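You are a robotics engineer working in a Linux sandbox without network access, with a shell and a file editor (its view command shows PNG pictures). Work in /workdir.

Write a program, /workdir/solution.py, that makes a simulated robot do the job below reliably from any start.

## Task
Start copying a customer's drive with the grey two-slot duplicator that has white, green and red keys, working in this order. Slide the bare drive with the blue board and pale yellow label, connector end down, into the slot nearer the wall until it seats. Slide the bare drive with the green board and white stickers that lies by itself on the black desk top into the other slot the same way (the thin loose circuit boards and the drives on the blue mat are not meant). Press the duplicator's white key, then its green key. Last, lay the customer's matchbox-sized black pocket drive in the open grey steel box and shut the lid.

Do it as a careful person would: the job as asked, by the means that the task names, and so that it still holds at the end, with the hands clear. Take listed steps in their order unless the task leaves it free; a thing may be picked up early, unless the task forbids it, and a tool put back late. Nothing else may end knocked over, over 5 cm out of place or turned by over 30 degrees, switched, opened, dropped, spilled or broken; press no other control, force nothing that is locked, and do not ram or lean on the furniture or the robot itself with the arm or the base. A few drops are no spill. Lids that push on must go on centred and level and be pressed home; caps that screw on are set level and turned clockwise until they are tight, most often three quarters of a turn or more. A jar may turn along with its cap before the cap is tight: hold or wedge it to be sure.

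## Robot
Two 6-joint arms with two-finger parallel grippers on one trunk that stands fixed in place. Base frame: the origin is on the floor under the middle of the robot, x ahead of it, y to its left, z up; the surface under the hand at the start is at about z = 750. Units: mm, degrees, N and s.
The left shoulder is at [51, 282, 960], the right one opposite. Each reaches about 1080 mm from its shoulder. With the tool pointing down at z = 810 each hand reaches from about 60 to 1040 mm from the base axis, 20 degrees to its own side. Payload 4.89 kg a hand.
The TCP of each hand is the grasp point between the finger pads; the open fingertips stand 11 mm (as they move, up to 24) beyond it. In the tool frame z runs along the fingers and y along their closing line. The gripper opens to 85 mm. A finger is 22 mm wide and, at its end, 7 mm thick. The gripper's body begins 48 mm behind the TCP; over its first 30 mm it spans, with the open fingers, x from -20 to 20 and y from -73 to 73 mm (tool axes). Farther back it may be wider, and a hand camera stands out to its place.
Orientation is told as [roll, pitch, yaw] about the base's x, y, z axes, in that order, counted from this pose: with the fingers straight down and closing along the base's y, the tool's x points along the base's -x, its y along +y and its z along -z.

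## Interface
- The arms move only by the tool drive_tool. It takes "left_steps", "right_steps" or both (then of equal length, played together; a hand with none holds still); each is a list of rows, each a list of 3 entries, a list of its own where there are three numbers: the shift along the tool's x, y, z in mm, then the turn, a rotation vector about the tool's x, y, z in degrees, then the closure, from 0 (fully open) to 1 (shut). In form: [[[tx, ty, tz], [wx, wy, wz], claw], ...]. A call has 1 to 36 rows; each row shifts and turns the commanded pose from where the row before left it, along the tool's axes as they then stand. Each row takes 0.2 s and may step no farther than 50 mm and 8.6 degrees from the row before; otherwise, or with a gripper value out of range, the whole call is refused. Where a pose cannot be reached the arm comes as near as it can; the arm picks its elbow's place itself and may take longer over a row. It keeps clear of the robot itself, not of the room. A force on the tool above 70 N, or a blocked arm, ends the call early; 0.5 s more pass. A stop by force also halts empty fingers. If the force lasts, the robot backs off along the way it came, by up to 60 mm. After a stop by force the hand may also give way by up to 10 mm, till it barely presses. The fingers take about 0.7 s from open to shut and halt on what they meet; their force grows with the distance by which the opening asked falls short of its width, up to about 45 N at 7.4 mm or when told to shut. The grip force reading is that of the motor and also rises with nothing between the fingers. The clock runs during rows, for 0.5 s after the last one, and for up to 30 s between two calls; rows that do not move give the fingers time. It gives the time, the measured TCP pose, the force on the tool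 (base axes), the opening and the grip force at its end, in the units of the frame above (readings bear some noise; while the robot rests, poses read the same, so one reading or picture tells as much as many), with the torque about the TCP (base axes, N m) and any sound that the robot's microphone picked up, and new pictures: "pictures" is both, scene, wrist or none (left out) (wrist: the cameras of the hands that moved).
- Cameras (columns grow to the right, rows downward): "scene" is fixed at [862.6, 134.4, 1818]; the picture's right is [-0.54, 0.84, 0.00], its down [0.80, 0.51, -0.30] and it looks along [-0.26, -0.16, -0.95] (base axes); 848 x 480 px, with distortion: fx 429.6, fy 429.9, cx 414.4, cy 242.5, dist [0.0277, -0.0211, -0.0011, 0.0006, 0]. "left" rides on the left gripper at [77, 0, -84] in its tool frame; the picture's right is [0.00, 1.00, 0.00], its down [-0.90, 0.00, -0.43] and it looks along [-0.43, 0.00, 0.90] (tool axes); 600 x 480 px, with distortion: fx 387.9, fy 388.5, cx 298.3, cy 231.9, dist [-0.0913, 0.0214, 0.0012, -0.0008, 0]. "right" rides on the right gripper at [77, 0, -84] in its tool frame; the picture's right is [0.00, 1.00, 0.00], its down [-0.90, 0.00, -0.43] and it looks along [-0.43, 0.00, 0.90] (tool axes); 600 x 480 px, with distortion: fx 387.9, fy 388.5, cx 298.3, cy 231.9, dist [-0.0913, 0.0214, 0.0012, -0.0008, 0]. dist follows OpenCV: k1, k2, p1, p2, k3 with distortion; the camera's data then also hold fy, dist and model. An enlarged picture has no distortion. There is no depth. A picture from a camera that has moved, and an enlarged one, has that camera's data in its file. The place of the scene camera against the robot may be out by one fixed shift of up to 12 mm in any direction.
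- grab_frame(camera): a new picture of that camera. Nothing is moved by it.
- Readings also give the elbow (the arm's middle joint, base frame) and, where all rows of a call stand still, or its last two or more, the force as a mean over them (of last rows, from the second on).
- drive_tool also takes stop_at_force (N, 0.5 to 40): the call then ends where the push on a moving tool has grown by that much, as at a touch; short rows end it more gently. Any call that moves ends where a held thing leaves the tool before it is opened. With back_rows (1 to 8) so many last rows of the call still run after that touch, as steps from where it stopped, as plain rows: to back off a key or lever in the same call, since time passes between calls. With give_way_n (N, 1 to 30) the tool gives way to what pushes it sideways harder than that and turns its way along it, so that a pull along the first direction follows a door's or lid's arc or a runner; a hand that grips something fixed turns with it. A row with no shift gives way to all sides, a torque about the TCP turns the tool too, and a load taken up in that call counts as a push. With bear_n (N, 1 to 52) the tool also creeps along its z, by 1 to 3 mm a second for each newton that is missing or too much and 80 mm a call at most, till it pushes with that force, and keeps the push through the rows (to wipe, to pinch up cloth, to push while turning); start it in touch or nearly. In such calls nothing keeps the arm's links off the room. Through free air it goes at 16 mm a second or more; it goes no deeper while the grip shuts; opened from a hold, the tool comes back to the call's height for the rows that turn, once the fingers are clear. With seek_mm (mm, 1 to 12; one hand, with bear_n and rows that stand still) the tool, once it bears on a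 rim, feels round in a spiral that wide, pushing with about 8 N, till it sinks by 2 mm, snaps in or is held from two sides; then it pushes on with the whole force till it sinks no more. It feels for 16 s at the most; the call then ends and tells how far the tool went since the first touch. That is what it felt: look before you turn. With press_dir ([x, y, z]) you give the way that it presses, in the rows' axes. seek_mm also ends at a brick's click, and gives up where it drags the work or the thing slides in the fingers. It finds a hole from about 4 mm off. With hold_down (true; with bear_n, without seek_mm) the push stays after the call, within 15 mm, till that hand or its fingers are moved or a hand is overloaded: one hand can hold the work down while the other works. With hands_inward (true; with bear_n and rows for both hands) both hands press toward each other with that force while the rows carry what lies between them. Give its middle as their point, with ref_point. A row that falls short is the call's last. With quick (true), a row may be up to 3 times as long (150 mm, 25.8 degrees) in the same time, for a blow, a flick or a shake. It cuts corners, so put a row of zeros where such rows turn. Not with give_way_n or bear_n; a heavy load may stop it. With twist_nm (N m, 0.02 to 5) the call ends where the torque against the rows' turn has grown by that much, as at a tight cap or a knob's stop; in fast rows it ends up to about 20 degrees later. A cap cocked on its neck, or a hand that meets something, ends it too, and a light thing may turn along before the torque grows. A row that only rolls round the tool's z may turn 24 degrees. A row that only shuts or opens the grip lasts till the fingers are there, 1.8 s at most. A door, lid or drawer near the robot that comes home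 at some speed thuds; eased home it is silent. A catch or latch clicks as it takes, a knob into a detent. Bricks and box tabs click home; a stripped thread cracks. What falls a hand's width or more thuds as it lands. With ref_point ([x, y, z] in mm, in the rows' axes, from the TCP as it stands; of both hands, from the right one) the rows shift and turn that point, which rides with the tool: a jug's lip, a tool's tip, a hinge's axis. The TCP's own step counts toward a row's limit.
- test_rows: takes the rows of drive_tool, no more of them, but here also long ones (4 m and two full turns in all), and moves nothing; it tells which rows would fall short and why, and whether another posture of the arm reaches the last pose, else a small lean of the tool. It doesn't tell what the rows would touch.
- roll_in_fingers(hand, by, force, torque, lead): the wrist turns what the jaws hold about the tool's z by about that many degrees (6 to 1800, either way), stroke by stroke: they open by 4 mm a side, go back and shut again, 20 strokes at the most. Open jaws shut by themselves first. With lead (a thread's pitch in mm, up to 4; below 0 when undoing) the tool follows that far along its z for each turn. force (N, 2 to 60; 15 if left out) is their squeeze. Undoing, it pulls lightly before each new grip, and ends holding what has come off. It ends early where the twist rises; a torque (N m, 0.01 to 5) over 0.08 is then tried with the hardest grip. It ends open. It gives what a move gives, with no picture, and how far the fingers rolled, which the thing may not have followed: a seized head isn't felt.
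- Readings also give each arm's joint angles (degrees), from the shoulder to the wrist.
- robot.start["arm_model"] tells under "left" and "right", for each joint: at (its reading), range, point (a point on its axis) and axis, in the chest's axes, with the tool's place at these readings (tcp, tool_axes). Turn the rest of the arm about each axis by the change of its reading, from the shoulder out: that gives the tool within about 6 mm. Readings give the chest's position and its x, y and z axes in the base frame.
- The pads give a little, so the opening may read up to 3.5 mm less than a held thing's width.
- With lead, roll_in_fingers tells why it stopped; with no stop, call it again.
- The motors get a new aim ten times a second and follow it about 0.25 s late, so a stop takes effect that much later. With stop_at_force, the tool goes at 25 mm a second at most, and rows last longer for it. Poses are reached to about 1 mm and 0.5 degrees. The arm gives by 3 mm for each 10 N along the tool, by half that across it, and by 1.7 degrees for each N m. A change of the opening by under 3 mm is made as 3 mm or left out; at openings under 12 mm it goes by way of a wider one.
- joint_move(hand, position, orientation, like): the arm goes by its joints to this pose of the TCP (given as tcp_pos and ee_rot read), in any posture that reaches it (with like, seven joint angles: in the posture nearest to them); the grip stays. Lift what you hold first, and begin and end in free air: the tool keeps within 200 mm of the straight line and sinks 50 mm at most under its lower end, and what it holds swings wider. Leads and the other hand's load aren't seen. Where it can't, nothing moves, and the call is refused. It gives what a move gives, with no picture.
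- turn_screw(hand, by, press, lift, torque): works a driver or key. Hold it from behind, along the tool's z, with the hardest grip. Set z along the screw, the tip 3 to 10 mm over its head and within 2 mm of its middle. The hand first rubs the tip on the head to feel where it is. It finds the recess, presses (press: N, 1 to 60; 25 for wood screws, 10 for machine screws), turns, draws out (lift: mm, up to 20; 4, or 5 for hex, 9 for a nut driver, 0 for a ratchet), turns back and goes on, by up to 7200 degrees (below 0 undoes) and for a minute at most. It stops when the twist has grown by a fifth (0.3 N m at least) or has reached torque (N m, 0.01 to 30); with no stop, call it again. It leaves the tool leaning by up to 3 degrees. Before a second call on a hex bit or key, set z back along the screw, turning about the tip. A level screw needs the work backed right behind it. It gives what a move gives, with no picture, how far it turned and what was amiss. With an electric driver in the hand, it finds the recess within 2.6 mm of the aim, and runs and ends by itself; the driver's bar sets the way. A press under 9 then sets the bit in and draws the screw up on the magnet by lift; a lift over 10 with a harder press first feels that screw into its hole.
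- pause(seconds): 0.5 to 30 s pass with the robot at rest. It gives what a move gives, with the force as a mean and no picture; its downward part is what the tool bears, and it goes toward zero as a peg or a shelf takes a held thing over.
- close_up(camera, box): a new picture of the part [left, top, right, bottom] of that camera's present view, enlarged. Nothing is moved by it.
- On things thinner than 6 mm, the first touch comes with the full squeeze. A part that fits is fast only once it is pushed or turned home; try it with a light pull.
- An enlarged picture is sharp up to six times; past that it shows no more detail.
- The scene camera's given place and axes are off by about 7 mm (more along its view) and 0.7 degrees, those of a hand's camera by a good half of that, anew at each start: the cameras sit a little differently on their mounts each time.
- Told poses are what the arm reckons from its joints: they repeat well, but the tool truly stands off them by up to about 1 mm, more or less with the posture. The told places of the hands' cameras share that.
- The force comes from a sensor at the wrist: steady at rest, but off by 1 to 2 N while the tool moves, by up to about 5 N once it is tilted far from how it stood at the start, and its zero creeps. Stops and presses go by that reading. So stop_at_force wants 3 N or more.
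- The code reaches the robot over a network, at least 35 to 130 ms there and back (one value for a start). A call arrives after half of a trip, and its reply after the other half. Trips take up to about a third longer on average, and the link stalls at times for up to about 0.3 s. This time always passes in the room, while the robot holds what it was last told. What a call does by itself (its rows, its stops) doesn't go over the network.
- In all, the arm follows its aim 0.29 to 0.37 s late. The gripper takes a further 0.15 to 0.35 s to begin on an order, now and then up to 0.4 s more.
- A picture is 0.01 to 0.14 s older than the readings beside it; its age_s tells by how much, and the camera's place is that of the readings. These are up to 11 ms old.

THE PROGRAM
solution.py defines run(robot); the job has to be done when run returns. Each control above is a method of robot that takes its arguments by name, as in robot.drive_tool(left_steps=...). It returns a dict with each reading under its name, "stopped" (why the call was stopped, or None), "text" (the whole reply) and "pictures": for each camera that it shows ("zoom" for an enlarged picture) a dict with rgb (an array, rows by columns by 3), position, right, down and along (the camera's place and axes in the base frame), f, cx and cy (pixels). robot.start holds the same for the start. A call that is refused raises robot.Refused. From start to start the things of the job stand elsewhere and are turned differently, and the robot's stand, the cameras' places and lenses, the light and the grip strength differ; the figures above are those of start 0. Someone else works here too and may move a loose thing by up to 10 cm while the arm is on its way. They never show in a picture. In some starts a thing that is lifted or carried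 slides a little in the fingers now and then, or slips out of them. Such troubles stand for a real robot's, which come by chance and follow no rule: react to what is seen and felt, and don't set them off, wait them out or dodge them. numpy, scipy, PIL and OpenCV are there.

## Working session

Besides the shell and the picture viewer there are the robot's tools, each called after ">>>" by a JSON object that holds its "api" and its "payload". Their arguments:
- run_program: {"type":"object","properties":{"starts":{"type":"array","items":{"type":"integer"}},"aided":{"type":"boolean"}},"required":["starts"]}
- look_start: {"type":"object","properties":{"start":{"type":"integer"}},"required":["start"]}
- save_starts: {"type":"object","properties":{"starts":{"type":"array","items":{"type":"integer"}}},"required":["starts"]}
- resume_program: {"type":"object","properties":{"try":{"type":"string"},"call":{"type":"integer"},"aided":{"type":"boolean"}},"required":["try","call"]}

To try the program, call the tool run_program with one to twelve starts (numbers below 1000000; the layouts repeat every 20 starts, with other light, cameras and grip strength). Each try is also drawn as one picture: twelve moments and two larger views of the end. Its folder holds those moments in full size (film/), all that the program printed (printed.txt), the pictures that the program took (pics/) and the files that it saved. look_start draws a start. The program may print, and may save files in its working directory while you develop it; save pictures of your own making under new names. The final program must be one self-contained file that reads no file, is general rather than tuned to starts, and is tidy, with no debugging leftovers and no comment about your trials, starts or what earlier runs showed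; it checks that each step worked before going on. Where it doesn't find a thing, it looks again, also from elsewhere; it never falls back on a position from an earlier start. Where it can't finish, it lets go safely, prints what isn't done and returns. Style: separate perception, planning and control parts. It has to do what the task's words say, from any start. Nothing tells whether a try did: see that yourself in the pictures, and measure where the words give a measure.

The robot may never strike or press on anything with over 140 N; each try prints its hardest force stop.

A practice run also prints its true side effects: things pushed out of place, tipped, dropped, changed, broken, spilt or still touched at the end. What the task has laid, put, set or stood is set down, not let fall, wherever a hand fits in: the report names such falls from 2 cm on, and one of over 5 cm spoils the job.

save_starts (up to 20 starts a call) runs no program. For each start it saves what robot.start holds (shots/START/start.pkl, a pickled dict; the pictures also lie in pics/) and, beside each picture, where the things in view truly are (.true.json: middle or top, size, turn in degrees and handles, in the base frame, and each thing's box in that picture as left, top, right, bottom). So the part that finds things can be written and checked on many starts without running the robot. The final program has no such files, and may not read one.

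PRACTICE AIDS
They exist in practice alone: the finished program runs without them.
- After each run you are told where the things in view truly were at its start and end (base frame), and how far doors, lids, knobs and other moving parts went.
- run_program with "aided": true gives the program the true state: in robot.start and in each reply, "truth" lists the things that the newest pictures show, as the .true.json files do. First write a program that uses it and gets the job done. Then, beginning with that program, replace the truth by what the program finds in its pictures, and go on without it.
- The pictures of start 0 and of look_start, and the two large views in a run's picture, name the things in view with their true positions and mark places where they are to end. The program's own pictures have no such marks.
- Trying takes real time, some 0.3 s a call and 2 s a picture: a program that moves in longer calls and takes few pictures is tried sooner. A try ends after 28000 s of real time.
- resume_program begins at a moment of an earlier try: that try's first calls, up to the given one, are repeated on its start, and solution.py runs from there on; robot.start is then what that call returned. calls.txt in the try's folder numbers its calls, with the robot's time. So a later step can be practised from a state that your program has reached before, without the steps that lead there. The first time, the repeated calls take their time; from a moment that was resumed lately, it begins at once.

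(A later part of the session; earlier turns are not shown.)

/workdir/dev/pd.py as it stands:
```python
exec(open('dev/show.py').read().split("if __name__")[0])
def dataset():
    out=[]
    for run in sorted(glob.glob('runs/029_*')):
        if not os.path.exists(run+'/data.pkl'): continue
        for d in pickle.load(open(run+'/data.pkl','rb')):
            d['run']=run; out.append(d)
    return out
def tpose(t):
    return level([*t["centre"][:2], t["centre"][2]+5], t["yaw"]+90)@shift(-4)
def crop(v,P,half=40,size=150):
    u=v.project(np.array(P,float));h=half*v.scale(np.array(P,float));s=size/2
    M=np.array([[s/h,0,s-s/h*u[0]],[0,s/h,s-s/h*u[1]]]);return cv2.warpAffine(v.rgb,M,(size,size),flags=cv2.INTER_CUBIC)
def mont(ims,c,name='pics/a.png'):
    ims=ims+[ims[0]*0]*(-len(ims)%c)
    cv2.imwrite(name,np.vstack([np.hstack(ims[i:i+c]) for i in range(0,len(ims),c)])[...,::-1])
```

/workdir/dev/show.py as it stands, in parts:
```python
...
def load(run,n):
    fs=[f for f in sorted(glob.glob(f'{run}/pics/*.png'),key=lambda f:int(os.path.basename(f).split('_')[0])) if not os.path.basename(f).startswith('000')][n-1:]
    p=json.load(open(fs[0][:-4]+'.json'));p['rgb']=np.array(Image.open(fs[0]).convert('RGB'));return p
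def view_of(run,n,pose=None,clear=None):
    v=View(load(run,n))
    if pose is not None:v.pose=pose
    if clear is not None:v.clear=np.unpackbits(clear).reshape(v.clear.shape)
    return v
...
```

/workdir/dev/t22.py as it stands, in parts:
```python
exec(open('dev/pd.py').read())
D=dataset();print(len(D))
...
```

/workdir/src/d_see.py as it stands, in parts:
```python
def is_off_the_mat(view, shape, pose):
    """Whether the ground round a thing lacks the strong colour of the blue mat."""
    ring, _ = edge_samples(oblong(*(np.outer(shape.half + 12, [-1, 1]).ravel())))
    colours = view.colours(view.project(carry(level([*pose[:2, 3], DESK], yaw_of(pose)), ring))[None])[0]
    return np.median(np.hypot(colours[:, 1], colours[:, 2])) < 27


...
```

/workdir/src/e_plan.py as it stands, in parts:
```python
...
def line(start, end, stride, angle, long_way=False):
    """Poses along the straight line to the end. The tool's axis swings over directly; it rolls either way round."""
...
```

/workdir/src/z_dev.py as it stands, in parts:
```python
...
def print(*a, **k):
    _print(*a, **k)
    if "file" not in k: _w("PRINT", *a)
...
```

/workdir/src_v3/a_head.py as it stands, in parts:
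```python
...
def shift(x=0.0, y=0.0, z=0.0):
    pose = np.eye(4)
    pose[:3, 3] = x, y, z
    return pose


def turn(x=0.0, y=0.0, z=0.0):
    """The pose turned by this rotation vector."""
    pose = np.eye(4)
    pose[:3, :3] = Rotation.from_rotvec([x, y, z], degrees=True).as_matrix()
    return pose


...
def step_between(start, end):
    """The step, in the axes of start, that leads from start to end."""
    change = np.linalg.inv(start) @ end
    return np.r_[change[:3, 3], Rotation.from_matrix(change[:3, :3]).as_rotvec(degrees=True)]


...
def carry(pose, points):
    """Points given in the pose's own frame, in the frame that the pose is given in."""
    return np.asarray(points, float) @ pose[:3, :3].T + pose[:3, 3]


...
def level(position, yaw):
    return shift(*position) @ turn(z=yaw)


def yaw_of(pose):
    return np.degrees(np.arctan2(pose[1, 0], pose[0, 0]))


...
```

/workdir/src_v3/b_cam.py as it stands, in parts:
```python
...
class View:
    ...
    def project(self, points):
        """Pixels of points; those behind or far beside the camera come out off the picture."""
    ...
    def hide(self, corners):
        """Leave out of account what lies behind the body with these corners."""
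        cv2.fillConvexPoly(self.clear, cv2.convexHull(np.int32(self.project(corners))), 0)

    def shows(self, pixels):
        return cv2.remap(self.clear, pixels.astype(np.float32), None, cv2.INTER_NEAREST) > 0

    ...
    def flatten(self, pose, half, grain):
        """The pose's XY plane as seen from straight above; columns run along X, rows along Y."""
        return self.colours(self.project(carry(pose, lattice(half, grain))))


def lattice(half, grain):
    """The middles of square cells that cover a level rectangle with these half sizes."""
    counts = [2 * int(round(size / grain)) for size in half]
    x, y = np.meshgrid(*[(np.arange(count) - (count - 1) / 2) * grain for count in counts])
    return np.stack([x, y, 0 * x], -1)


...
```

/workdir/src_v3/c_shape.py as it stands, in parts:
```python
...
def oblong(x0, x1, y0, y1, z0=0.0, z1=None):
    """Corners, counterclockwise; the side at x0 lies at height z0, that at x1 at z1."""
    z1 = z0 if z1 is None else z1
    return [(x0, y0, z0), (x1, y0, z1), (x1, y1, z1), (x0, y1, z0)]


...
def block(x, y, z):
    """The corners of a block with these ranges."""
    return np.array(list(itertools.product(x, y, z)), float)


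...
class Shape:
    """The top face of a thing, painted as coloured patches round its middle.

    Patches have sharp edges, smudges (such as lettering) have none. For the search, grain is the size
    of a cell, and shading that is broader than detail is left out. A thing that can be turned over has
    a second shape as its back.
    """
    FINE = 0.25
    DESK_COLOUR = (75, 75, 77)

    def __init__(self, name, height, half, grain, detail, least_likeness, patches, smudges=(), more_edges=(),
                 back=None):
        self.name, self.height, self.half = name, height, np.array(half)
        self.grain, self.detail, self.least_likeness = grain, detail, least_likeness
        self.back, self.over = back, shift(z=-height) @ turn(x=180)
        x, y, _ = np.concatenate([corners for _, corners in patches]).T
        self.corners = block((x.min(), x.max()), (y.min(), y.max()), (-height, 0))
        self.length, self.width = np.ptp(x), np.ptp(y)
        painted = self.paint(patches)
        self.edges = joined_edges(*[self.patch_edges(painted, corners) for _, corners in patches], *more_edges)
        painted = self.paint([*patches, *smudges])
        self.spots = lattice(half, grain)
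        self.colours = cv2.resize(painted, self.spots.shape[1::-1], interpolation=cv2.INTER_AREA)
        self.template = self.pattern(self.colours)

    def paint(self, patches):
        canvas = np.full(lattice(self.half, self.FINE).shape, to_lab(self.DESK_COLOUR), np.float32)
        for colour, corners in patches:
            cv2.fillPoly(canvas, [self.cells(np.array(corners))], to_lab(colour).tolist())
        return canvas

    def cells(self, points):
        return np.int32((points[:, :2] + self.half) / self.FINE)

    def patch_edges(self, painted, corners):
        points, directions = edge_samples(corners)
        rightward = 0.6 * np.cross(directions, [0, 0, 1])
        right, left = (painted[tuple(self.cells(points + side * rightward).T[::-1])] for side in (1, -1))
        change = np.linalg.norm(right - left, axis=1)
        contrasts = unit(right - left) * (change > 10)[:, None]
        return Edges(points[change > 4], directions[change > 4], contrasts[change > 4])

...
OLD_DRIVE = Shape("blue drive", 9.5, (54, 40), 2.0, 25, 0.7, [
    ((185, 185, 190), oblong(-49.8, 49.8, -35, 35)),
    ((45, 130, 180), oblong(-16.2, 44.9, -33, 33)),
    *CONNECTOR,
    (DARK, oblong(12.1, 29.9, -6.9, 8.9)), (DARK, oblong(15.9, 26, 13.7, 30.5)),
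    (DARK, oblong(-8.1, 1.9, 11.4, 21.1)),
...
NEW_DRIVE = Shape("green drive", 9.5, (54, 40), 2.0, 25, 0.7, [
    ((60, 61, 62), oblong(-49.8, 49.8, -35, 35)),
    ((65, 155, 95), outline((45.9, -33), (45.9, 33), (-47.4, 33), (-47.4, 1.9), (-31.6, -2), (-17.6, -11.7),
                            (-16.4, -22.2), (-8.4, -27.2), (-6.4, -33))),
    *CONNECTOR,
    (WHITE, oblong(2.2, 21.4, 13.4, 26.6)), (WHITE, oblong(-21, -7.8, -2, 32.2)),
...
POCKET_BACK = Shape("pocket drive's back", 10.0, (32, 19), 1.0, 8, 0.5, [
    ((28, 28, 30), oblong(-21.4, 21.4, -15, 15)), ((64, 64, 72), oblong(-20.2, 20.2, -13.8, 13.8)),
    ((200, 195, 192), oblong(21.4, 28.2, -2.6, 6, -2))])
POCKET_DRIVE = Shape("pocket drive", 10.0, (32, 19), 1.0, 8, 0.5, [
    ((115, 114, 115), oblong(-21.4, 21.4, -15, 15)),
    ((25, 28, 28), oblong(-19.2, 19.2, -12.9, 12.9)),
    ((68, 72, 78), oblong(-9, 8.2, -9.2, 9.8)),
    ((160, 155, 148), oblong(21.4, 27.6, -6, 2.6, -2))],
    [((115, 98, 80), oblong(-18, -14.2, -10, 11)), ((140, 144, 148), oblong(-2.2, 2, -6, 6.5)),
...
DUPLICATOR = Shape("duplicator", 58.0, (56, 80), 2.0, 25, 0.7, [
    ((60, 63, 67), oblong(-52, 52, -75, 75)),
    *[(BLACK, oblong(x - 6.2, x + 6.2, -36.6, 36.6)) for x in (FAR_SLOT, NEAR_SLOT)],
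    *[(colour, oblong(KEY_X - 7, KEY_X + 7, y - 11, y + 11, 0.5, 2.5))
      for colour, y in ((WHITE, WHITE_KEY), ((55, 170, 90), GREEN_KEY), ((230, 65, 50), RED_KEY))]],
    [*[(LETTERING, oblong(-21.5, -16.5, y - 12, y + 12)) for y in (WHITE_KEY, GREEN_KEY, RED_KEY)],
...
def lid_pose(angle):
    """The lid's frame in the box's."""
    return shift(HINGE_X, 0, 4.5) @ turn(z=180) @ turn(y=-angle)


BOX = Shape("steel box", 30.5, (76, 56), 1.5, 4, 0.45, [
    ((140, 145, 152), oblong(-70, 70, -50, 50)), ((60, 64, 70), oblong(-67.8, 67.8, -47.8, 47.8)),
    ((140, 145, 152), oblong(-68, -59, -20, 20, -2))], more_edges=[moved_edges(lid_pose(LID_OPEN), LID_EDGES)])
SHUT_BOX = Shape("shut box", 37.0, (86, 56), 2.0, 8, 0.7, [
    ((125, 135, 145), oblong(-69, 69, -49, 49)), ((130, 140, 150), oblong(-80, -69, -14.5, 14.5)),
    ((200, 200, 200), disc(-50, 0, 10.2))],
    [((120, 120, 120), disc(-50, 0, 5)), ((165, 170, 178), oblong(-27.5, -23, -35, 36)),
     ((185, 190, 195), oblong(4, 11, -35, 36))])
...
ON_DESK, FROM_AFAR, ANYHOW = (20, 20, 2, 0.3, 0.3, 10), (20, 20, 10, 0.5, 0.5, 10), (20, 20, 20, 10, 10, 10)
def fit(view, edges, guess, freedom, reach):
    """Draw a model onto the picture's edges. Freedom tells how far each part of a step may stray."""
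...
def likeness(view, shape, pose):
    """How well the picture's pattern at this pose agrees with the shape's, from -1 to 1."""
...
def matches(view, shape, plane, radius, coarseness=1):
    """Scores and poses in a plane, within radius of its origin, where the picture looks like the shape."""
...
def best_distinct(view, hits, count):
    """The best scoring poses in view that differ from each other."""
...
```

View /workdir/pics/a.png

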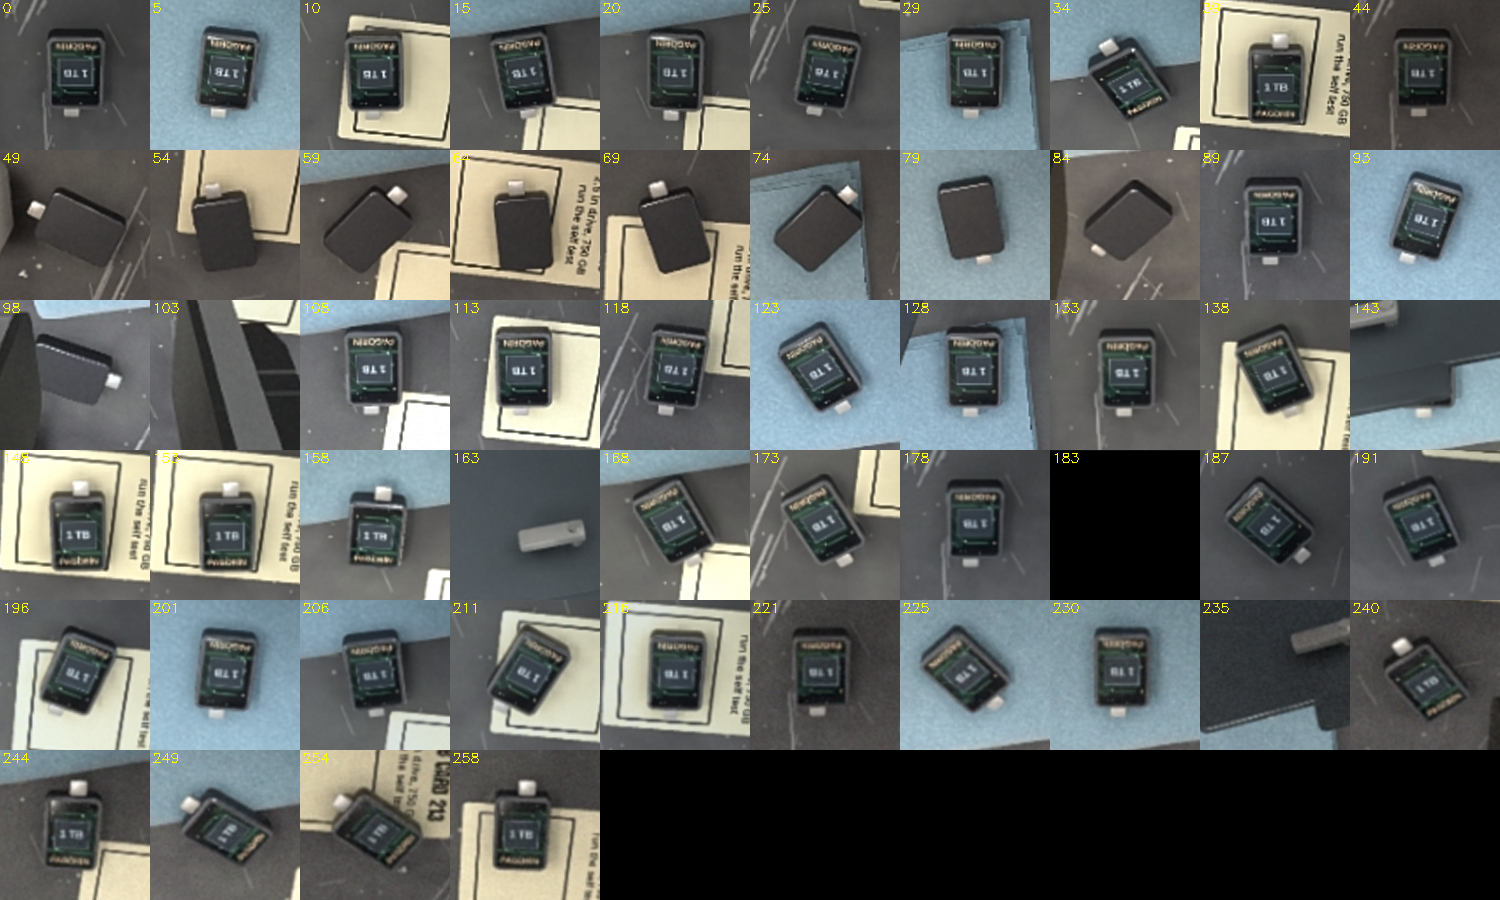

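```bash
cd /workdir; cat > dev/t23.py <<'EOF'
exec(open('dev/pd.py').read())
D=dataset();acc=[];back=[]
for i,d in enumerate(D):
    if d['kind'] in('post',):
        v=view_of(d['run'],d['p'],d['pose'],d['clear'])
        P=tpose(d['T'])
        if d['T']['tilt']<3:
            f=fit(v,POCKET_DRIVE.edges,P,ON_DESK,3.0);print(i,step_between(P,f.pose),round(f.support,2), d['T']['centre'][2])
            acc.append(v.flatten(f.pose,(32,20),0.1))
        elif d['T']['tilt']>177:
            print('back',i,d['T'])
            back.append(v.flatten(P,(32,20),0.1))
m=np.median(acc,0).astype(np.float32)
im=rgb(m)
for x in range(-30,31,5):cv2.line(im,(int((x+32)*10),0),(int((x+32)*10),8),(255,255,0));cv2.putText(im,str(x),(int((x+32)*10)-8,20),0,.35,(255,255,0))
for y in range(-15,16,5):cv2.line(im,(0,int((y+20)*10)),(8,int((y+20)*10)),(255,255,0));cv2.putText(im,str(y),(10,int((y+20)*10)+4),0,.35,(255,255,0))
t=rgb(cv2.resize(POCKET_DRIVE.colours,(640,380),interpolation=cv2.INTER_NEAREST));t=cv2.copyMakeBorder(t,10,10,0,0,0)
mont([im,t,rgb(back[0]),rgb(back[5])],2)
EOF
python dev/t23.py
```

```text
3 [ 0.2  0.2  0.   0.  -0.   0.1] 0.77 755.0
8 [ 0.3  0.6  0.  -0.   0.   0.1] 0.66 759.0
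13 [ 0.8  0.5  0.1  0.  -0.  -0.5] 0.55 755.0
18 [ 0.3  0.1 -0.1 -0.   0.  -0.3] 0.78 755.0
23 [ 0.8  0.4  0.  -0.  -0.   0.1] 0.76 755.0
27 [-0.   0.1  0.  -0.  -0.  -0.4] 0.86 755.0
42 [-0.2 -1.   0.  -0.   0.   0.4] 0.47 755.0
47 [-0.1 -1.1  0.3 -0.  -0.   0.1] 0.75 755.0
back 52 {'name': 'small pocket drive', 'centre': [764.0, -180.0, 755.0], 'size': [30.0, 50.0, 10.0], 'yaw': -28.0, 'tilt': 180, 'foot_top_z': [750.0, 760.0]}
back 57 {'name': 'small pocket drive', 'centre': [769.0, -81.0, 755.0], 'size': [30.0, 50.0, 10.0], 'yaw': -80.0, 'tilt': 180, 'foot_top_z': [750.0, 760.0]}
back 62 {'name': 'small pocket drive', 'centre': [691.0, -103.0, 755.0], 'size': [30.0, 50.0, 10.0], 'yaw': -132.0, 'tilt': 179, 'foot_top_z': [750.0, 760.0]}
back 67 {'name': 'small pocket drive', 'centre': [745.0, -57.0, 755.0], 'size': [30.0, 50.0, 10.0], 'yaw': -84.0, 'tilt': 180, 'foot_top_z': [750.0, 760.0]}
back 72 {'name': 'small pocket drive', 'centre': [708.0, -65.0, 755.0], 'size': [30.0, 50.0, 10.0], 'yaw': -73.0, 'tilt': 180, 'foot_top_z': [750.0, 760.0]}
back 82 {'name': 'small pocket drive', 'centre': [606.0, -130.0, 759.0], 'size': [30.0, 50.0, 10.0], 'yaw': 102.0, 'tilt': 180, 'foot_top_z': [754.0, 764.0]}
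back 87 {'name': 'small pocket drive', 'centre': [717.0, -155.0, 755.0], 'size': [30.0, 50.0, 10.0], 'yaw': 47.0, 'tilt': 180, 'foot_top_z': [750.0, 760.0]}
91 [-1.4 -1.   0.2 -0.  -0.   0.1] 0.78 755.0
96 [-1.1 -1.1  0.   0.  -0.  -0.2] 0.64 759.0
back 101 {'name': 'small pocket drive', 'centre': [710.0, -184.0, 755.0], 'size': [30.0, 50.0, 10.0], 'yaw': 157.0, 'tilt': 180, 'foot_top_z': [750.0, 760.0]}
106 [-0.1 -1.6 -0.   0.  -0.  -0.1] 0.8 755.0
111 [-1.3 -0.6 -0.3  0.   0.  -0.4] 0.74 756.0
116 [-0.9 -0.5  0.2  0.  -0.   0.1] 0.56 755.0
121 [-1.  -0.2 -0.1 -0.  -0.  -0.5] 0.79 755.0
126 [-1.5  0.5  0.1 -0.  -0.  -0.5] 0.6 759.0
136 [ 0.4  1.   0.3 -0.  -0.   0.1] 0.78 755.0
141 [ 1.5  1.2  0.2  0.  -0.   0.2] 0.59 755.0
146 [-1.2  1.6 -0.1  0.   0.  -1.1] 0.58 759.0
151 [ 0.2 -1.4  0.   0.   0.   0.3] 0.53 755.0
156 [-0.3 -1.4  0.1  0.   0.   1.1] 0.5 755.0
166 [ 1.1 -2.   0.1 -0.  -0.  -0.5] 0.57 759.0
171 [ 1.1  0.9  0.1  0.  -0.  -0.1] 0.8 755.0
176 [ 1.4  0.5  0.1  0.  -0.  -0.2] 0.76 755.0
181 [ 0.5 -0.3 -0.1 -0.   0.  -0.2] 0.8 755.0
185 [-0.2 -0.3 -0.3 -0.  -0.  -0.4] 0.77 755.0
189 [ 0.5 -0.9 -0.1  0.  -0.  -0.1] 0.79 755.0
194 [ 0.5 -0.6 -0.2  0.   0.   0.1] 0.8 755.0
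199 [ 1.7  0.5 -0.3 -0.   0.  -0.3] 0.53 755.0
204 [ 0.9 -0.  -0.1  0.   0.   0.2] 0.55 759.0
214 [ 0.8  0.4 -0.2 -0.   0.  -0.2] 0.59 755.0
219 [ 1.5  0.4 -0.1  0.   0.  -0.1] 0.57 755.0
223 [ 0.  -2.1  0.4 -0.  -0.  -0.1] 0.81 755.0
228 [-1.7 -1.6  0.1 -0.  -0.   0.5] 0.58 759.0
233 [ 0.1 -1.7 -0.1  0.   0.   0. ] 0.66 759.0
242 [-0.3  1.1  0.1 -0.   0.  -0.3] 0.75 755.0
247 [-0.6  1.6 -0.   0.   0.   0.4] 0.62 755.0
256 [ 0.2  1.5  0.3 -0.   0.  -0.1] 0.57 755.0
261 [ 0.2  1.8 -0.  -0.   0.  -0.1] 0.45 755.0
```

View /workdir/pics/a.png

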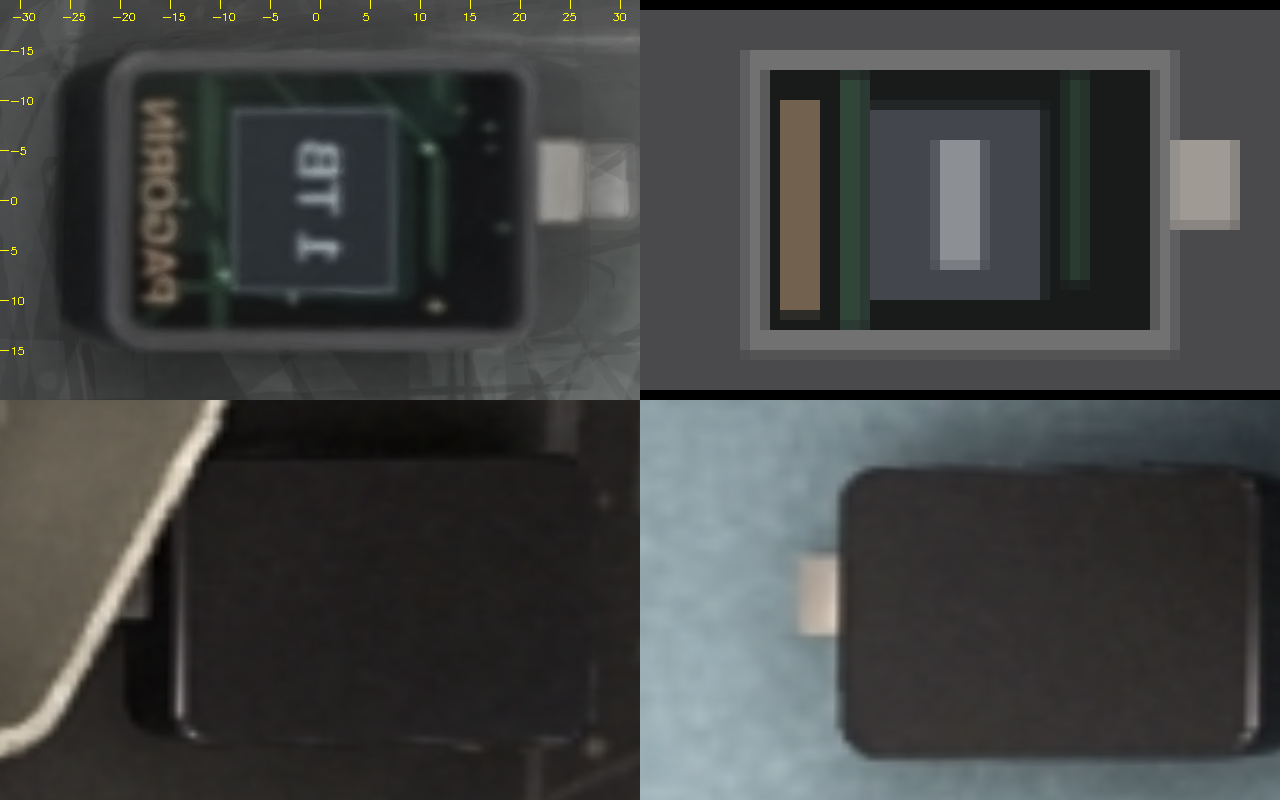

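```bash
cd /workdir; cat >> dev/pd.py <<'EOF'
def tpose(t):
    if t['tilt']>150: return level([*t["centre"][:2], t["centre"][2]+5], t["yaw"]-90)@shift(-4)
    return level([*t["centre"][:2], t["centre"][2]+5], t["yaw"]+90)@shift(-4)
def visible(v,d):
    "rough: not hidden by fingers, lid, or picture border"
    P=tpose(d['T']);c=np.unpackbits(d['clear']).reshape(v.clear.shape).copy();keep=v.clear;v.clear=c
    if 'box' in d and d['box'] is not None:
        v.hide(carry(d['box']@lid_pose(110),block((0,150),(-50,50),(0,2))))
        v.hide(carry(d['box'],BOX.corners))
    s=v.shows(v.project(carry(P,lattice((22,15),2)))).mean();v.clear=keep;return s
def extra():
    "surveys and fits of the pocket drive from other runs"
    out=[]
    for run in sorted(glob.glob('runs/02[78]_*')):
        if not os.path.exists(run+'/surveys.pkl'): continue
        for p,place,clear,pose,T in pickle.load(open(run+'/surveys.pkl','rb')):
            t=T.get('small pocket drive');b=T.get('steel drive box_top')
            if t and np.hypot(*(place-t['centre'][:2]))<120:
                out.append(dict(run=run,p=p,kind='other',clear=clear,pose=pose,T=t,place=place,box=level([*b['top'][:2],780.5],b['yaw']+90)@shift(-7) if b else None))
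    return out
EOF
cat > dev/t24.py <<'EOF'
exec(open('dev/pd.py').read())
D=extra();print(len(D));ims=[]
for i,d in enumerate(D):
    v=view_of(d['run'],d['p'],d['pose'],d['clear']);im=crop(v,d['T']['centre'],size=120);cv2.putText(im,f"{i} {d['run'][-3:]}:{d['p']} {visible(v,d):.1f}",(2,12),0,.35,(255,255,0),1);ims.append(im)
mont(ims,13)
EOF
python dev/t24.py
```

```text
110
```

View /workdir/pics/a.png

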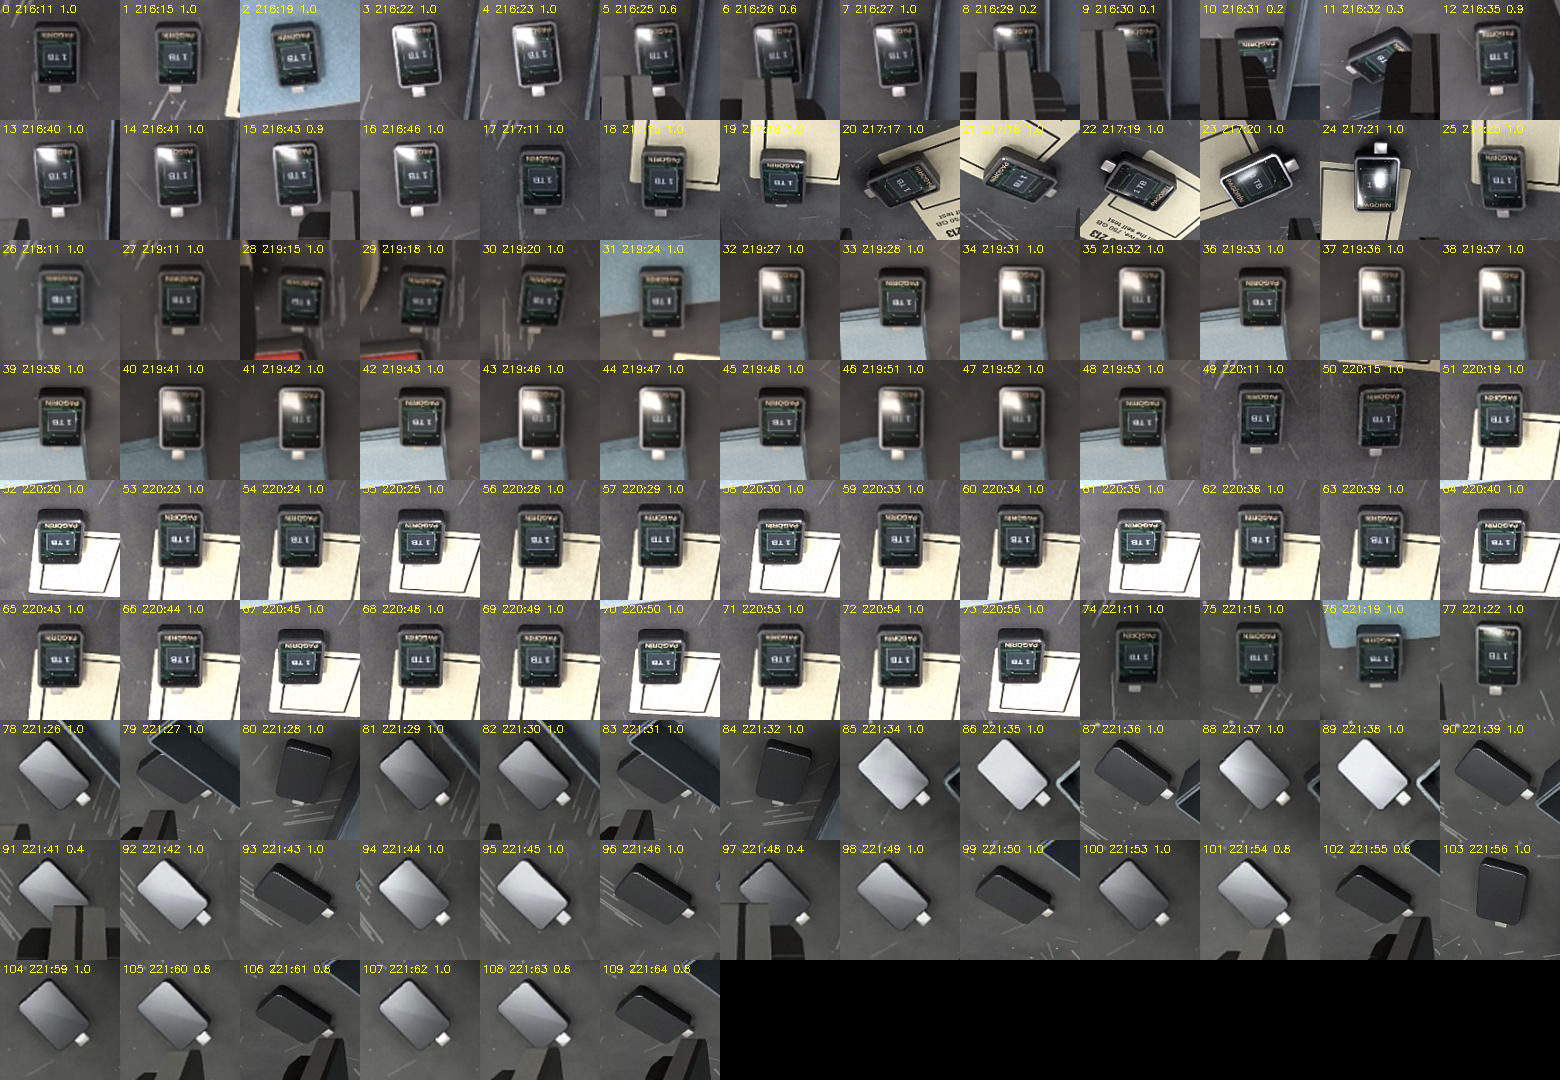

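```bash
cd /workdir; cat > dev/t25.py <<'EOF'
exec(open('dev/pd.py').read())
cv2.setNumThreads(1)
from multiprocessing import Pool
D=[d for d in dataset()+extra()]
class S2(Shape):
    def __init__(s,*a,knee=None,chroma=1,log=False,blur=0.8,**k):
        s.knee,s.chroma,s.log,s.blur=knee,chroma,log,blur;super().__init__(*a,**k)
    def pattern(s,lab):
        sm=cv2.GaussianBlur(lab,(0,0),s.blur);L=sm[...,0]
        if s.log:L=30*np.log(L+8)
        r=L-cv2.GaussianBlur(L,(0,0),s.detail/s.grain)
        return np.dstack([s.knee*np.tanh(r/s.knee),s.chroma*sm[...,1],s.chroma*sm[...,2]])
PAT=[((115,114,115),oblong(-21.4,21.4,-15,15)),((25,28,28),oblong(-19.2,19.2,-12.9,12.9)),((68,72,78),oblong(-9,8.2,-9.2,9.8)),((160,155,148),oblong(21.4,27.6,-6,2.6,-2))]
SM=[((115,98,80),oblong(-18,-14.2,-10,11)),((140,144,148),oblong(-2.2,2,-6,6.5)),((50,70,58),oblong(-12,-9.5,-12.5,12.5)),((42,60,50),oblong(10.5,12.5,-12.5,8))]
PAT2=[((90,90,92),oblong(-21.4,21.4,-15,15)),((22,25,25),oblong(-19.0,19.0,-12.9,12.9)),((72,82,88),oblong(-9,8,-9.4,9.4)),((160,155,148),oblong(21.4,27.6,-6,2.6,-2))]
SM2=[((42,47,53),oblong(-8,7,-8.4,8.4)),((110,88,68),oblong(-17.8,-14.3,-10,10.3)),((135,142,152),oblong(-2.4,2,-5.8,1.4)),((115,122,132),oblong(-2.4,2,3.7,6)),((42,62,48),oblong(-12.2,-9.8,-12.5,12.5)),((42,62,48),oblong(11,12.8,-12.5,7))]
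V={'old':POCKET_DRIVE}
for nm,(pat,sm) in dict(a=(PAT,SM),b=(PAT2,SM2)).items():
  for half in((32,19),(23,16),(21,14)):
    for det,knee,ch,log in((8,4.8,.3,0),(3,4,.3,0),(3,4,0,0),(3,8,.5,1),(2,5,.3,1)):
        V[f'{nm} {half} d{det} k{knee} c{ch} l{log}']=S2('p',10.,half,1.0,det,.5,pat,sm,knee=knee,chroma=ch,log=log)
def job(d):
    v=view_of(d['run'],d['p'],d['pose'],d['clear'])
    if d['T']['tilt']>4 or visible(v,d)<.6:return None
    P=fit(v,POCKET_DRIVE.edges,tpose(d['T']),ON_DESK,3.).pose;P=fit(v,POCKET_DRIVE.edges,P,ON_DESK,1.5).pose
    return [likeness(v,s,P) for s in V.values()]
with Pool(2) as p:R=np.array([r for r in p.map(job,D) if r is not None])
print(R.shape);np.set_printoptions(precision=2)
for k,r in zip(V,R.T):print(k.ljust(32),np.percentile(r,[0,2,5,20,50,90]))
EOF
time python dev/t25.py
```

```text
Traceback (most recent call last):
  File "/workdir/dev/t25.py", line 21, in <module>
    V[f'{nm} {half} d{det} k{knee} c{ch} l{log}']=S2('p',10.,half,1.0,det,.5,pat,sm,knee=knee,chroma=ch,log=log)
                                                  ~~^^^^^^^^^^^^^^^^^^^^^^^^^^^^^^^^^^^^^^^^^^^^^^^^^^^^^^^^^^^^
  File "/workdir/dev/t25.py", line 7, in __init__
    s.knee,s.chroma,s.log,s.blur=knee,chroma,log,blur;super().__init__(*a,**k)
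                                                      ~~~~~~~~~~~~~~~~^^^^^^^^
  File "<string>", line 253, in __init__
  File "<string>", line 271, in patch_edges
  File "<string>", line 271, in <genexpr>
IndexError: index 190 is out of bounds for axis 1 with size 184

real	0m1.015s
user	0m0.989s
sys	0m0.172s
```

```bash
cd /workdir; cp -r src src_v4; python - <<'EOF'
p='src/c_shape.py';s=open(p).read()
s=s.replace('''    FINE = 0.25
''','''    FINE, CANVAS = 0.25, (90, 84)
''')
s=s.replace('''        painted = self.paint([*patches, *smudges])
        self.spots = lattice(half, grain)
        self.colours = cv2.resize(painted, self.spots.shape[1::-1], interpolation=cv2.INTER_AREA)
        self.template = self.pattern(self.colours)
''','''        painted = cv2.blur(self.paint([*patches, *smudges]), (int(grain / self.FINE),) * 2)
        self.spots = lattice(half, grain)
        self.colours = self.sample(painted, self.spots)
        self.template = self.pattern(self.colours)
''')
s=s.replace('''np.full(lattice(self.half, self.FINE).shape''','''np.full(lattice(self.CANVAS, self.FINE).shape''')
s=s.replace('''        return np.int32((points[:, :2] + self.half) / self.FINE)
''','''        return np.int32((points[..., :2] + self.CANVAS) / self.FINE)

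    def sample(self, painted, points):
        cells = self.cells(points)
        return painted[cells[..., 1], cells[..., 0]]
''')
s=s.replace('''(painted[tuple(self.cells(points + side * rightward).T[::-1])] for side in (1, -1))''','''(self.sample(painted, points + side * rightward) for side in (1, -1))''')
open(p,'w').write(s)
EOF
python - <<'EOF'
import glob,numpy as np
def load(d):
    g={};exec(''.join(open(f).read() for f in sorted(glob.glob(d+'/[a-d]_*.py'))),g);return g
a,b=load('/workdir/src'),load('/workdir/src_v4')
for n in 'COVER OLD_DRIVE NEW_DRIVE POCKET_DRIVE DUPLICATOR BOX SHUT_BOX'.split():
    print(n,np.abs(a[n].template-b[n].template).max(),a[n].edges.points.shape,b[n].edges.points.shape, np.corrcoef(a[n].template.ravel(),b[n].template.ravel())[0,1])
EOF
time python dev/t25.py
```

```text
COVER 0.0 (176, 3) (176, 3) 0.9999999999999998
OLD_DRIVE 5.722046e-06 (369, 3) (369, 3) 1.0
NEW_DRIVE 1.5653191 (398, 3) (398, 3) 0.9999981431044768
POCKET_DRIVE 0.0 (128, 3) (128, 3) 1.0
DUPLICATOR 0.0 (388, 3) (388, 3) 0.9999999999999999
BOX 3.3311872 (459, 3) (459, 3) 0.9935373485969876
SHUT_BOX 0.0 (200, 3) (200, 3) 0.9999999999999999
(246, 31)
old                              [0.15 0.18 0.26 0.35 0.46 0.72]
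a (32, 19) d8 k4.8 c0.3 l0       [0.13 0.19 0.22 0.37 0.46 0.64]
a (32, 19) d3 k4 c0.3 l0         [0.09 0.19 0.24 0.35 0.46 0.71]
a (32, 19) d3 k4 c0 l0           [0.1  0.18 0.22 0.36 0.46 0.69]
a (32, 19) d3 k8 c0.5 l1         [0.16 0.25 0.29 0.44 0.54 0.73]
a (32, 19) d2 k5 c0.3 l1         [0.1  0.23 0.29 0.45 0.55 0.74]
a (23, 16) d8 k4.8 c0.3 l0       [0.19 0.35 0.41 0.62 0.74 0.81]
a (23, 16) d3 k4 c0.3 l0         [0.2  0.34 0.39 0.6  0.73 0.79]
a (23, 16) d3 k4 c0 l0           [0.19 0.3  0.35 0.59 0.73 0.79]
a (23, 16) d3 k8 c0.5 l1         [0.25 0.35 0.41 0.63 0.76 0.81]
a (23, 16) d2 k5 c0.3 l1         [0.14 0.3  0.39 0.6  0.72 0.79]
a (21, 14) d8 k4.8 c0.3 l0       [0.12 0.28 0.32 0.55 0.74 0.83]
a (21, 14) d3 k4 c0.3 l0         [0.1  0.3  0.41 0.6  0.75 0.83]
a (21, 14) d3 k4 c0 l0           [0.04 0.24 0.37 0.58 0.74 0.83]
a (21, 14) d3 k8 c0.5 l1         [0.1  0.33 0.45 0.65 0.78 0.85]
a (21, 14) d2 k5 c0.3 l1         [0.08 0.3  0.44 0.63 0.77 0.84]
b (32, 19) d8 k4.8 c0.3 l0       [0.16 0.25 0.29 0.4  0.53 0.65]
b (32, 19) d3 k4 c0.3 l0         [0.11 0.22 0.28 0.41 0.5  0.71]
b (32, 19) d3 k4 c0 l0           [0.12 0.2  0.24 0.43 0.51 0.7 ]
b (32, 19) d3 k8 c0.5 l1         [0.14 0.26 0.33 0.47 0.58 0.73]
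b (32, 19) d2 k5 c0.3 l1         [0.08 0.25 0.32 0.48 0.57 0.74]
b (23, 16) d8 k4.8 c0.3 l0       [0.21 0.37 0.41 0.64 0.75 0.83]
b (23, 16) d3 k4 c0.3 l0         [0.18 0.33 0.41 0.6  0.76 0.82]
b (23, 16) d3 k4 c0 l0           [0.17 0.31 0.34 0.59 0.76 0.82]
b (23, 16) d3 k8 c0.5 l1         [0.23 0.34 0.42 0.63 0.77 0.83]
b (23, 16) d2 k5 c0.3 l1         [0.12 0.29 0.42 0.59 0.73 0.8 ]
b (21, 14) d8 k4.8 c0.3 l0       [0.16 0.28 0.35 0.57 0.78 0.86]
b (21, 14) d3 k4 c0.3 l0         [0.07 0.29 0.43 0.61 0.78 0.85]
b (21, 14) d3 k4 c0 l0           [-0.01  0.25  0.37  0.58  0.76  0.85]
b (21, 14) d3 k8 c0.5 l1         [0.09 0.34 0.46 0.65 0.79 0.86]
b (21, 14) d2 k5 c0.3 l1         [0.06 0.3  0.45 0.63 0.78 0.86]
real	0m12.913s
user	0m21.996s
sys	0m0.811s
```

```bash
cd /workdir; cat > dev/t26.py <<'EOF'
exec(open('dev/t25.py').read().split("V={")[0])
V={}
V['b22 std']=Shape('p',10.,(22,15),1.0,8,.5,PAT2,SM2)
V['b21 std']=Shape('p',10.,(21,14),1.0,8,.5,PAT2,SM2)
V['b21 d4']=Shape('p',10.,(21,14),1.0,4,.5,PAT2,SM2)
V['b22 log']=S2('p',10.,(22,15),1.0,3,.5,PAT2,SM2,knee=8,chroma=.5,log=1)
def job(i):
    d=D[i];v=view_of(d['run'],d['p'],d['pose'],d['clear'])
    if d['kind'] in('post','close') or (d['kind']=='other' and i%2):return None
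    T=tpose(d['T']);up=d['T']['tilt']<20;vis=visible(v,d);out=[]
    mid=T[:2,3]+[30,-20]
    for s in V.values():
        gs=best_distinct(v,matches(v,s,shift(*mid,760),130),6);gs+=[g@turn(z=180) for g in gs[:2]]
        true=(0,0,0,99);false=(0,0)
        for g in gs:
            f=fit(v,s.edges,fit(v,s.edges,g,ON_DESK,5.).pose,ON_DESK,2.);l=likeness(v,s,f.pose)
            e=np.hypot(*(f.pose-T)[:2,3]);a=abs((yaw_of(f.pose)-yaw_of(T)+180)%360-180)
            if e<8 and (a<10 or a>170):
                if l>true[0]:true=(l,f.support,is_off_the_mat(v,s,g),e)
            elif f.support>.45 and f.shown>.25 and l>false[0]:false=(l,f.support)
        out.append((i,up,vis,*true,*false))
    return out
with Pool(2) as p:R=np.array([r for r in p.map(job,range(len(D)),4) if r is not None])
np.save('dev/R26.npy',R);np.set_printoptions(precision=2)
for k,r in zip(V,R.transpose(1,0,2)):
    g=r[(r[:,1]==1)&(r[:,2]>.9)]
    print(k,len(g),'like',np.percentile(g[:,3],[0,5,10,20,50]),'sup',np.percentile(g[:,4],[0,5,10,20,50]),'err',np.percentile(g[:,6],[50,90,95]),'offmat',g[:,5].mean().round(2),'false',np.percentile(r[:,7],[50,90,99,100]),'pass',np.mean((g[:,3]>.5)&(g[:,4]>.45)).round(2))
EOF
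time python dev/t26.py
```

```text
Still running in the background as job /tmp/bash_jobs.1000/96e6f2ce2c0c (pid 6847).
```

```bash
cat /tmp/bash_jobs.1000/96e6f2ce2c0c/stdout /tmp/bash_jobs.1000/96e6f2ce2c0c/stderr; cd /workdir; cat > dev/t27.py <<'EOF'
exec(open('dev/pd.py').read())
D=dataset()+extra();R=np.load('dev/R26.npy');ims=[]
for r in R[:,0]:
    if r[1]==1 and r[2]>.9 and not(r[3]>.5 and r[4]>.45 and r[5]):
        d=D[int(r[0])];v=view_of(d['run'],d['p'],d['pose'],d['clear']);im=crop(v,d['T']['centre'],size=140);cv2.putText(im,f"{int(r[0])} l{r[3]:.2f} s{r[4]:.2f} m{r[5]:.0f}",(2,12),0,.38,(255,0,255),1);ims.append(im)
mont(ims,10)
EOF
python dev/t27.py
```

```text
b22 std 158 like [0.   0.49 0.58 0.63 0.77] sup [0.   0.42 0.45 0.51 0.6 ] err [1.56 4.72 5.99] offmat 0.98 false [0.   0.   0.47 0.7 ] pass 0.91
b21 std 158 like [0.   0.49 0.58 0.63 0.76] sup [0.   0.42 0.48 0.51 0.6 ] err [1.56 4.72 5.98] offmat 0.98 false [0.   0.   0.48 0.7 ] pass 0.9
b21 d4 158 like [0.   0.6  0.64 0.72 0.8 ] sup [0.   0.42 0.46 0.51 0.6 ] err [1.56 4.72 5.97] offmat 0.98 false [0.   0.   0.51 0.75] pass 0.93
b22 log 158 like [0.   0.4  0.49 0.58 0.77] sup [0.   0.39 0.45 0.5  0.6 ] err [1.62 5.5  7.18] offmat 0.96 false [0.   0.02 0.48 0.64] pass 0.88

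real	14m5.912s
user	27m22.084s
sys	0m17.257s
```

View /workdir/pics/a.png

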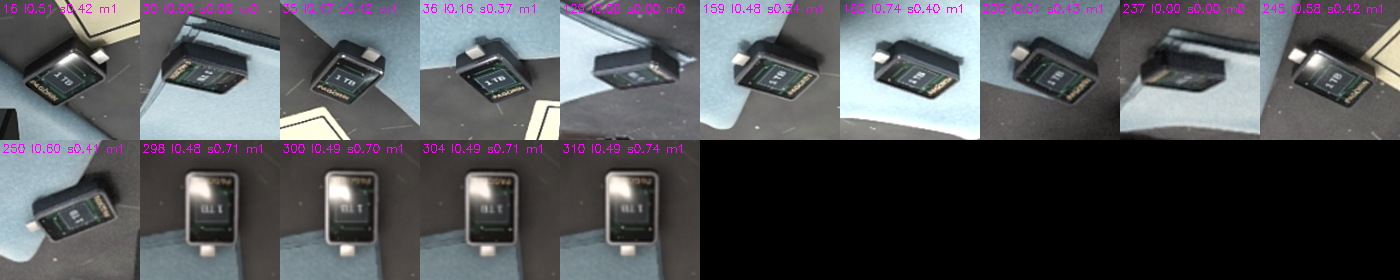

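```bash
cd /workdir; cat > dev/t28.py <<'EOF'
exec(open('dev/t25.py').read().split("V={")[0])
class Plain(Shape):
    def __init__(s,*a,knee=.06,floor=8,lw=0,blur=.8,**k):
        s.knee,s.floor,s.lw,s.blur=knee,floor,lw,blur;super().__init__(*a,**k)
    def pattern(s,lab):
        L=cv2.GaussianBlur(np.log(lab[...,0]+s.floor),(0,0),s.blur)
        g=np.tanh(np.hypot(*np.gradient(L))/s.knee)
        if not s.lw:return g[...,None]
        return np.dstack([g,s.lw*np.tanh((L-cv2.GaussianBlur(L,(0,0),s.detail/s.grain))/.3)])
BK=[((45,45,48),oblong(-21.4,21.4,-15,15)),((200,195,192),oblong(21.4,28.4,-2.6,6,-4))]
V={'old':POCKET_BACK}
for half in((32,19),(30,17)):
  for knee in(.03,.06,.12):
    for lw in(0,.4):
        V[f'{half} k{knee} lw{lw}']=Plain('b',10.,half,1.,5,.5,BK,knee=knee,lw=lw)
if __name__=='__main__' and len(sys.argv)==1:
  def job(d):
    v=view_of(d['run'],d['p'],d['pose'],d['clear'])
    if d['T']['tilt']<170 or visible(v,d)<.6:return None
    T=tpose(d['T']);out=[]
    for s in V.values():
        out.append(max(likeness(v,s,T@shift(x,y)) for x in(-2,-1,0,1,2) for y in(-2,-1,0,1,2)))
    s=V['(32, 19) k0.06 lw0'];return out,rgb(v.flatten(T,(36,24),.5)),np.uint8(255*cv2.resize(s.pattern(v.flatten(T,(36,24),1.)),(144,96)))
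  with Pool(2) as p:O=[r for r in p.map(job,D) if r is not None]
  R=np.array([o[0] for o in O]);print(R.shape);np.set_printoptions(precision=2)
  for k,r in zip(V,R.T):print(k.ljust(32),np.percentile(r,[0,5,20,50,90]))
  mont([np.vstack([o[1],np.dstack([o[2]]*3)]) for o in O[:66]],11)
EOF
time python dev/t28.py
```

```text
(75, 13)
old                              [0.02 0.12 0.19 0.33 0.54]
(32, 19) k0.03 lw0               [0.35 0.44 0.54 0.63 0.73]
(32, 19) k0.03 lw0.4             [0.32 0.39 0.44 0.52 0.65]
(32, 19) k0.06 lw0               [0.4  0.44 0.55 0.66 0.74]
(32, 19) k0.06 lw0.4             [0.36 0.39 0.47 0.55 0.67]
(32, 19) k0.12 lw0               [0.32 0.42 0.51 0.63 0.72]
(32, 19) k0.12 lw0.4             [0.31 0.37 0.44 0.5  0.64]
(30, 17) k0.03 lw0               [0.32 0.46 0.56 0.67 0.78]
(30, 17) k0.03 lw0.4             [0.3  0.39 0.47 0.55 0.71]
(30, 17) k0.06 lw0               [0.36 0.43 0.57 0.7  0.78]
(30, 17) k0.06 lw0.4             [0.33 0.42 0.49 0.57 0.71]
(30, 17) k0.12 lw0               [0.32 0.39 0.52 0.66 0.75]
(30, 17) k0.12 lw0.4             [0.32 0.35 0.43 0.51 0.67]
real	0m17.602s
user	0m27.230s
sys	0m0.791s
```

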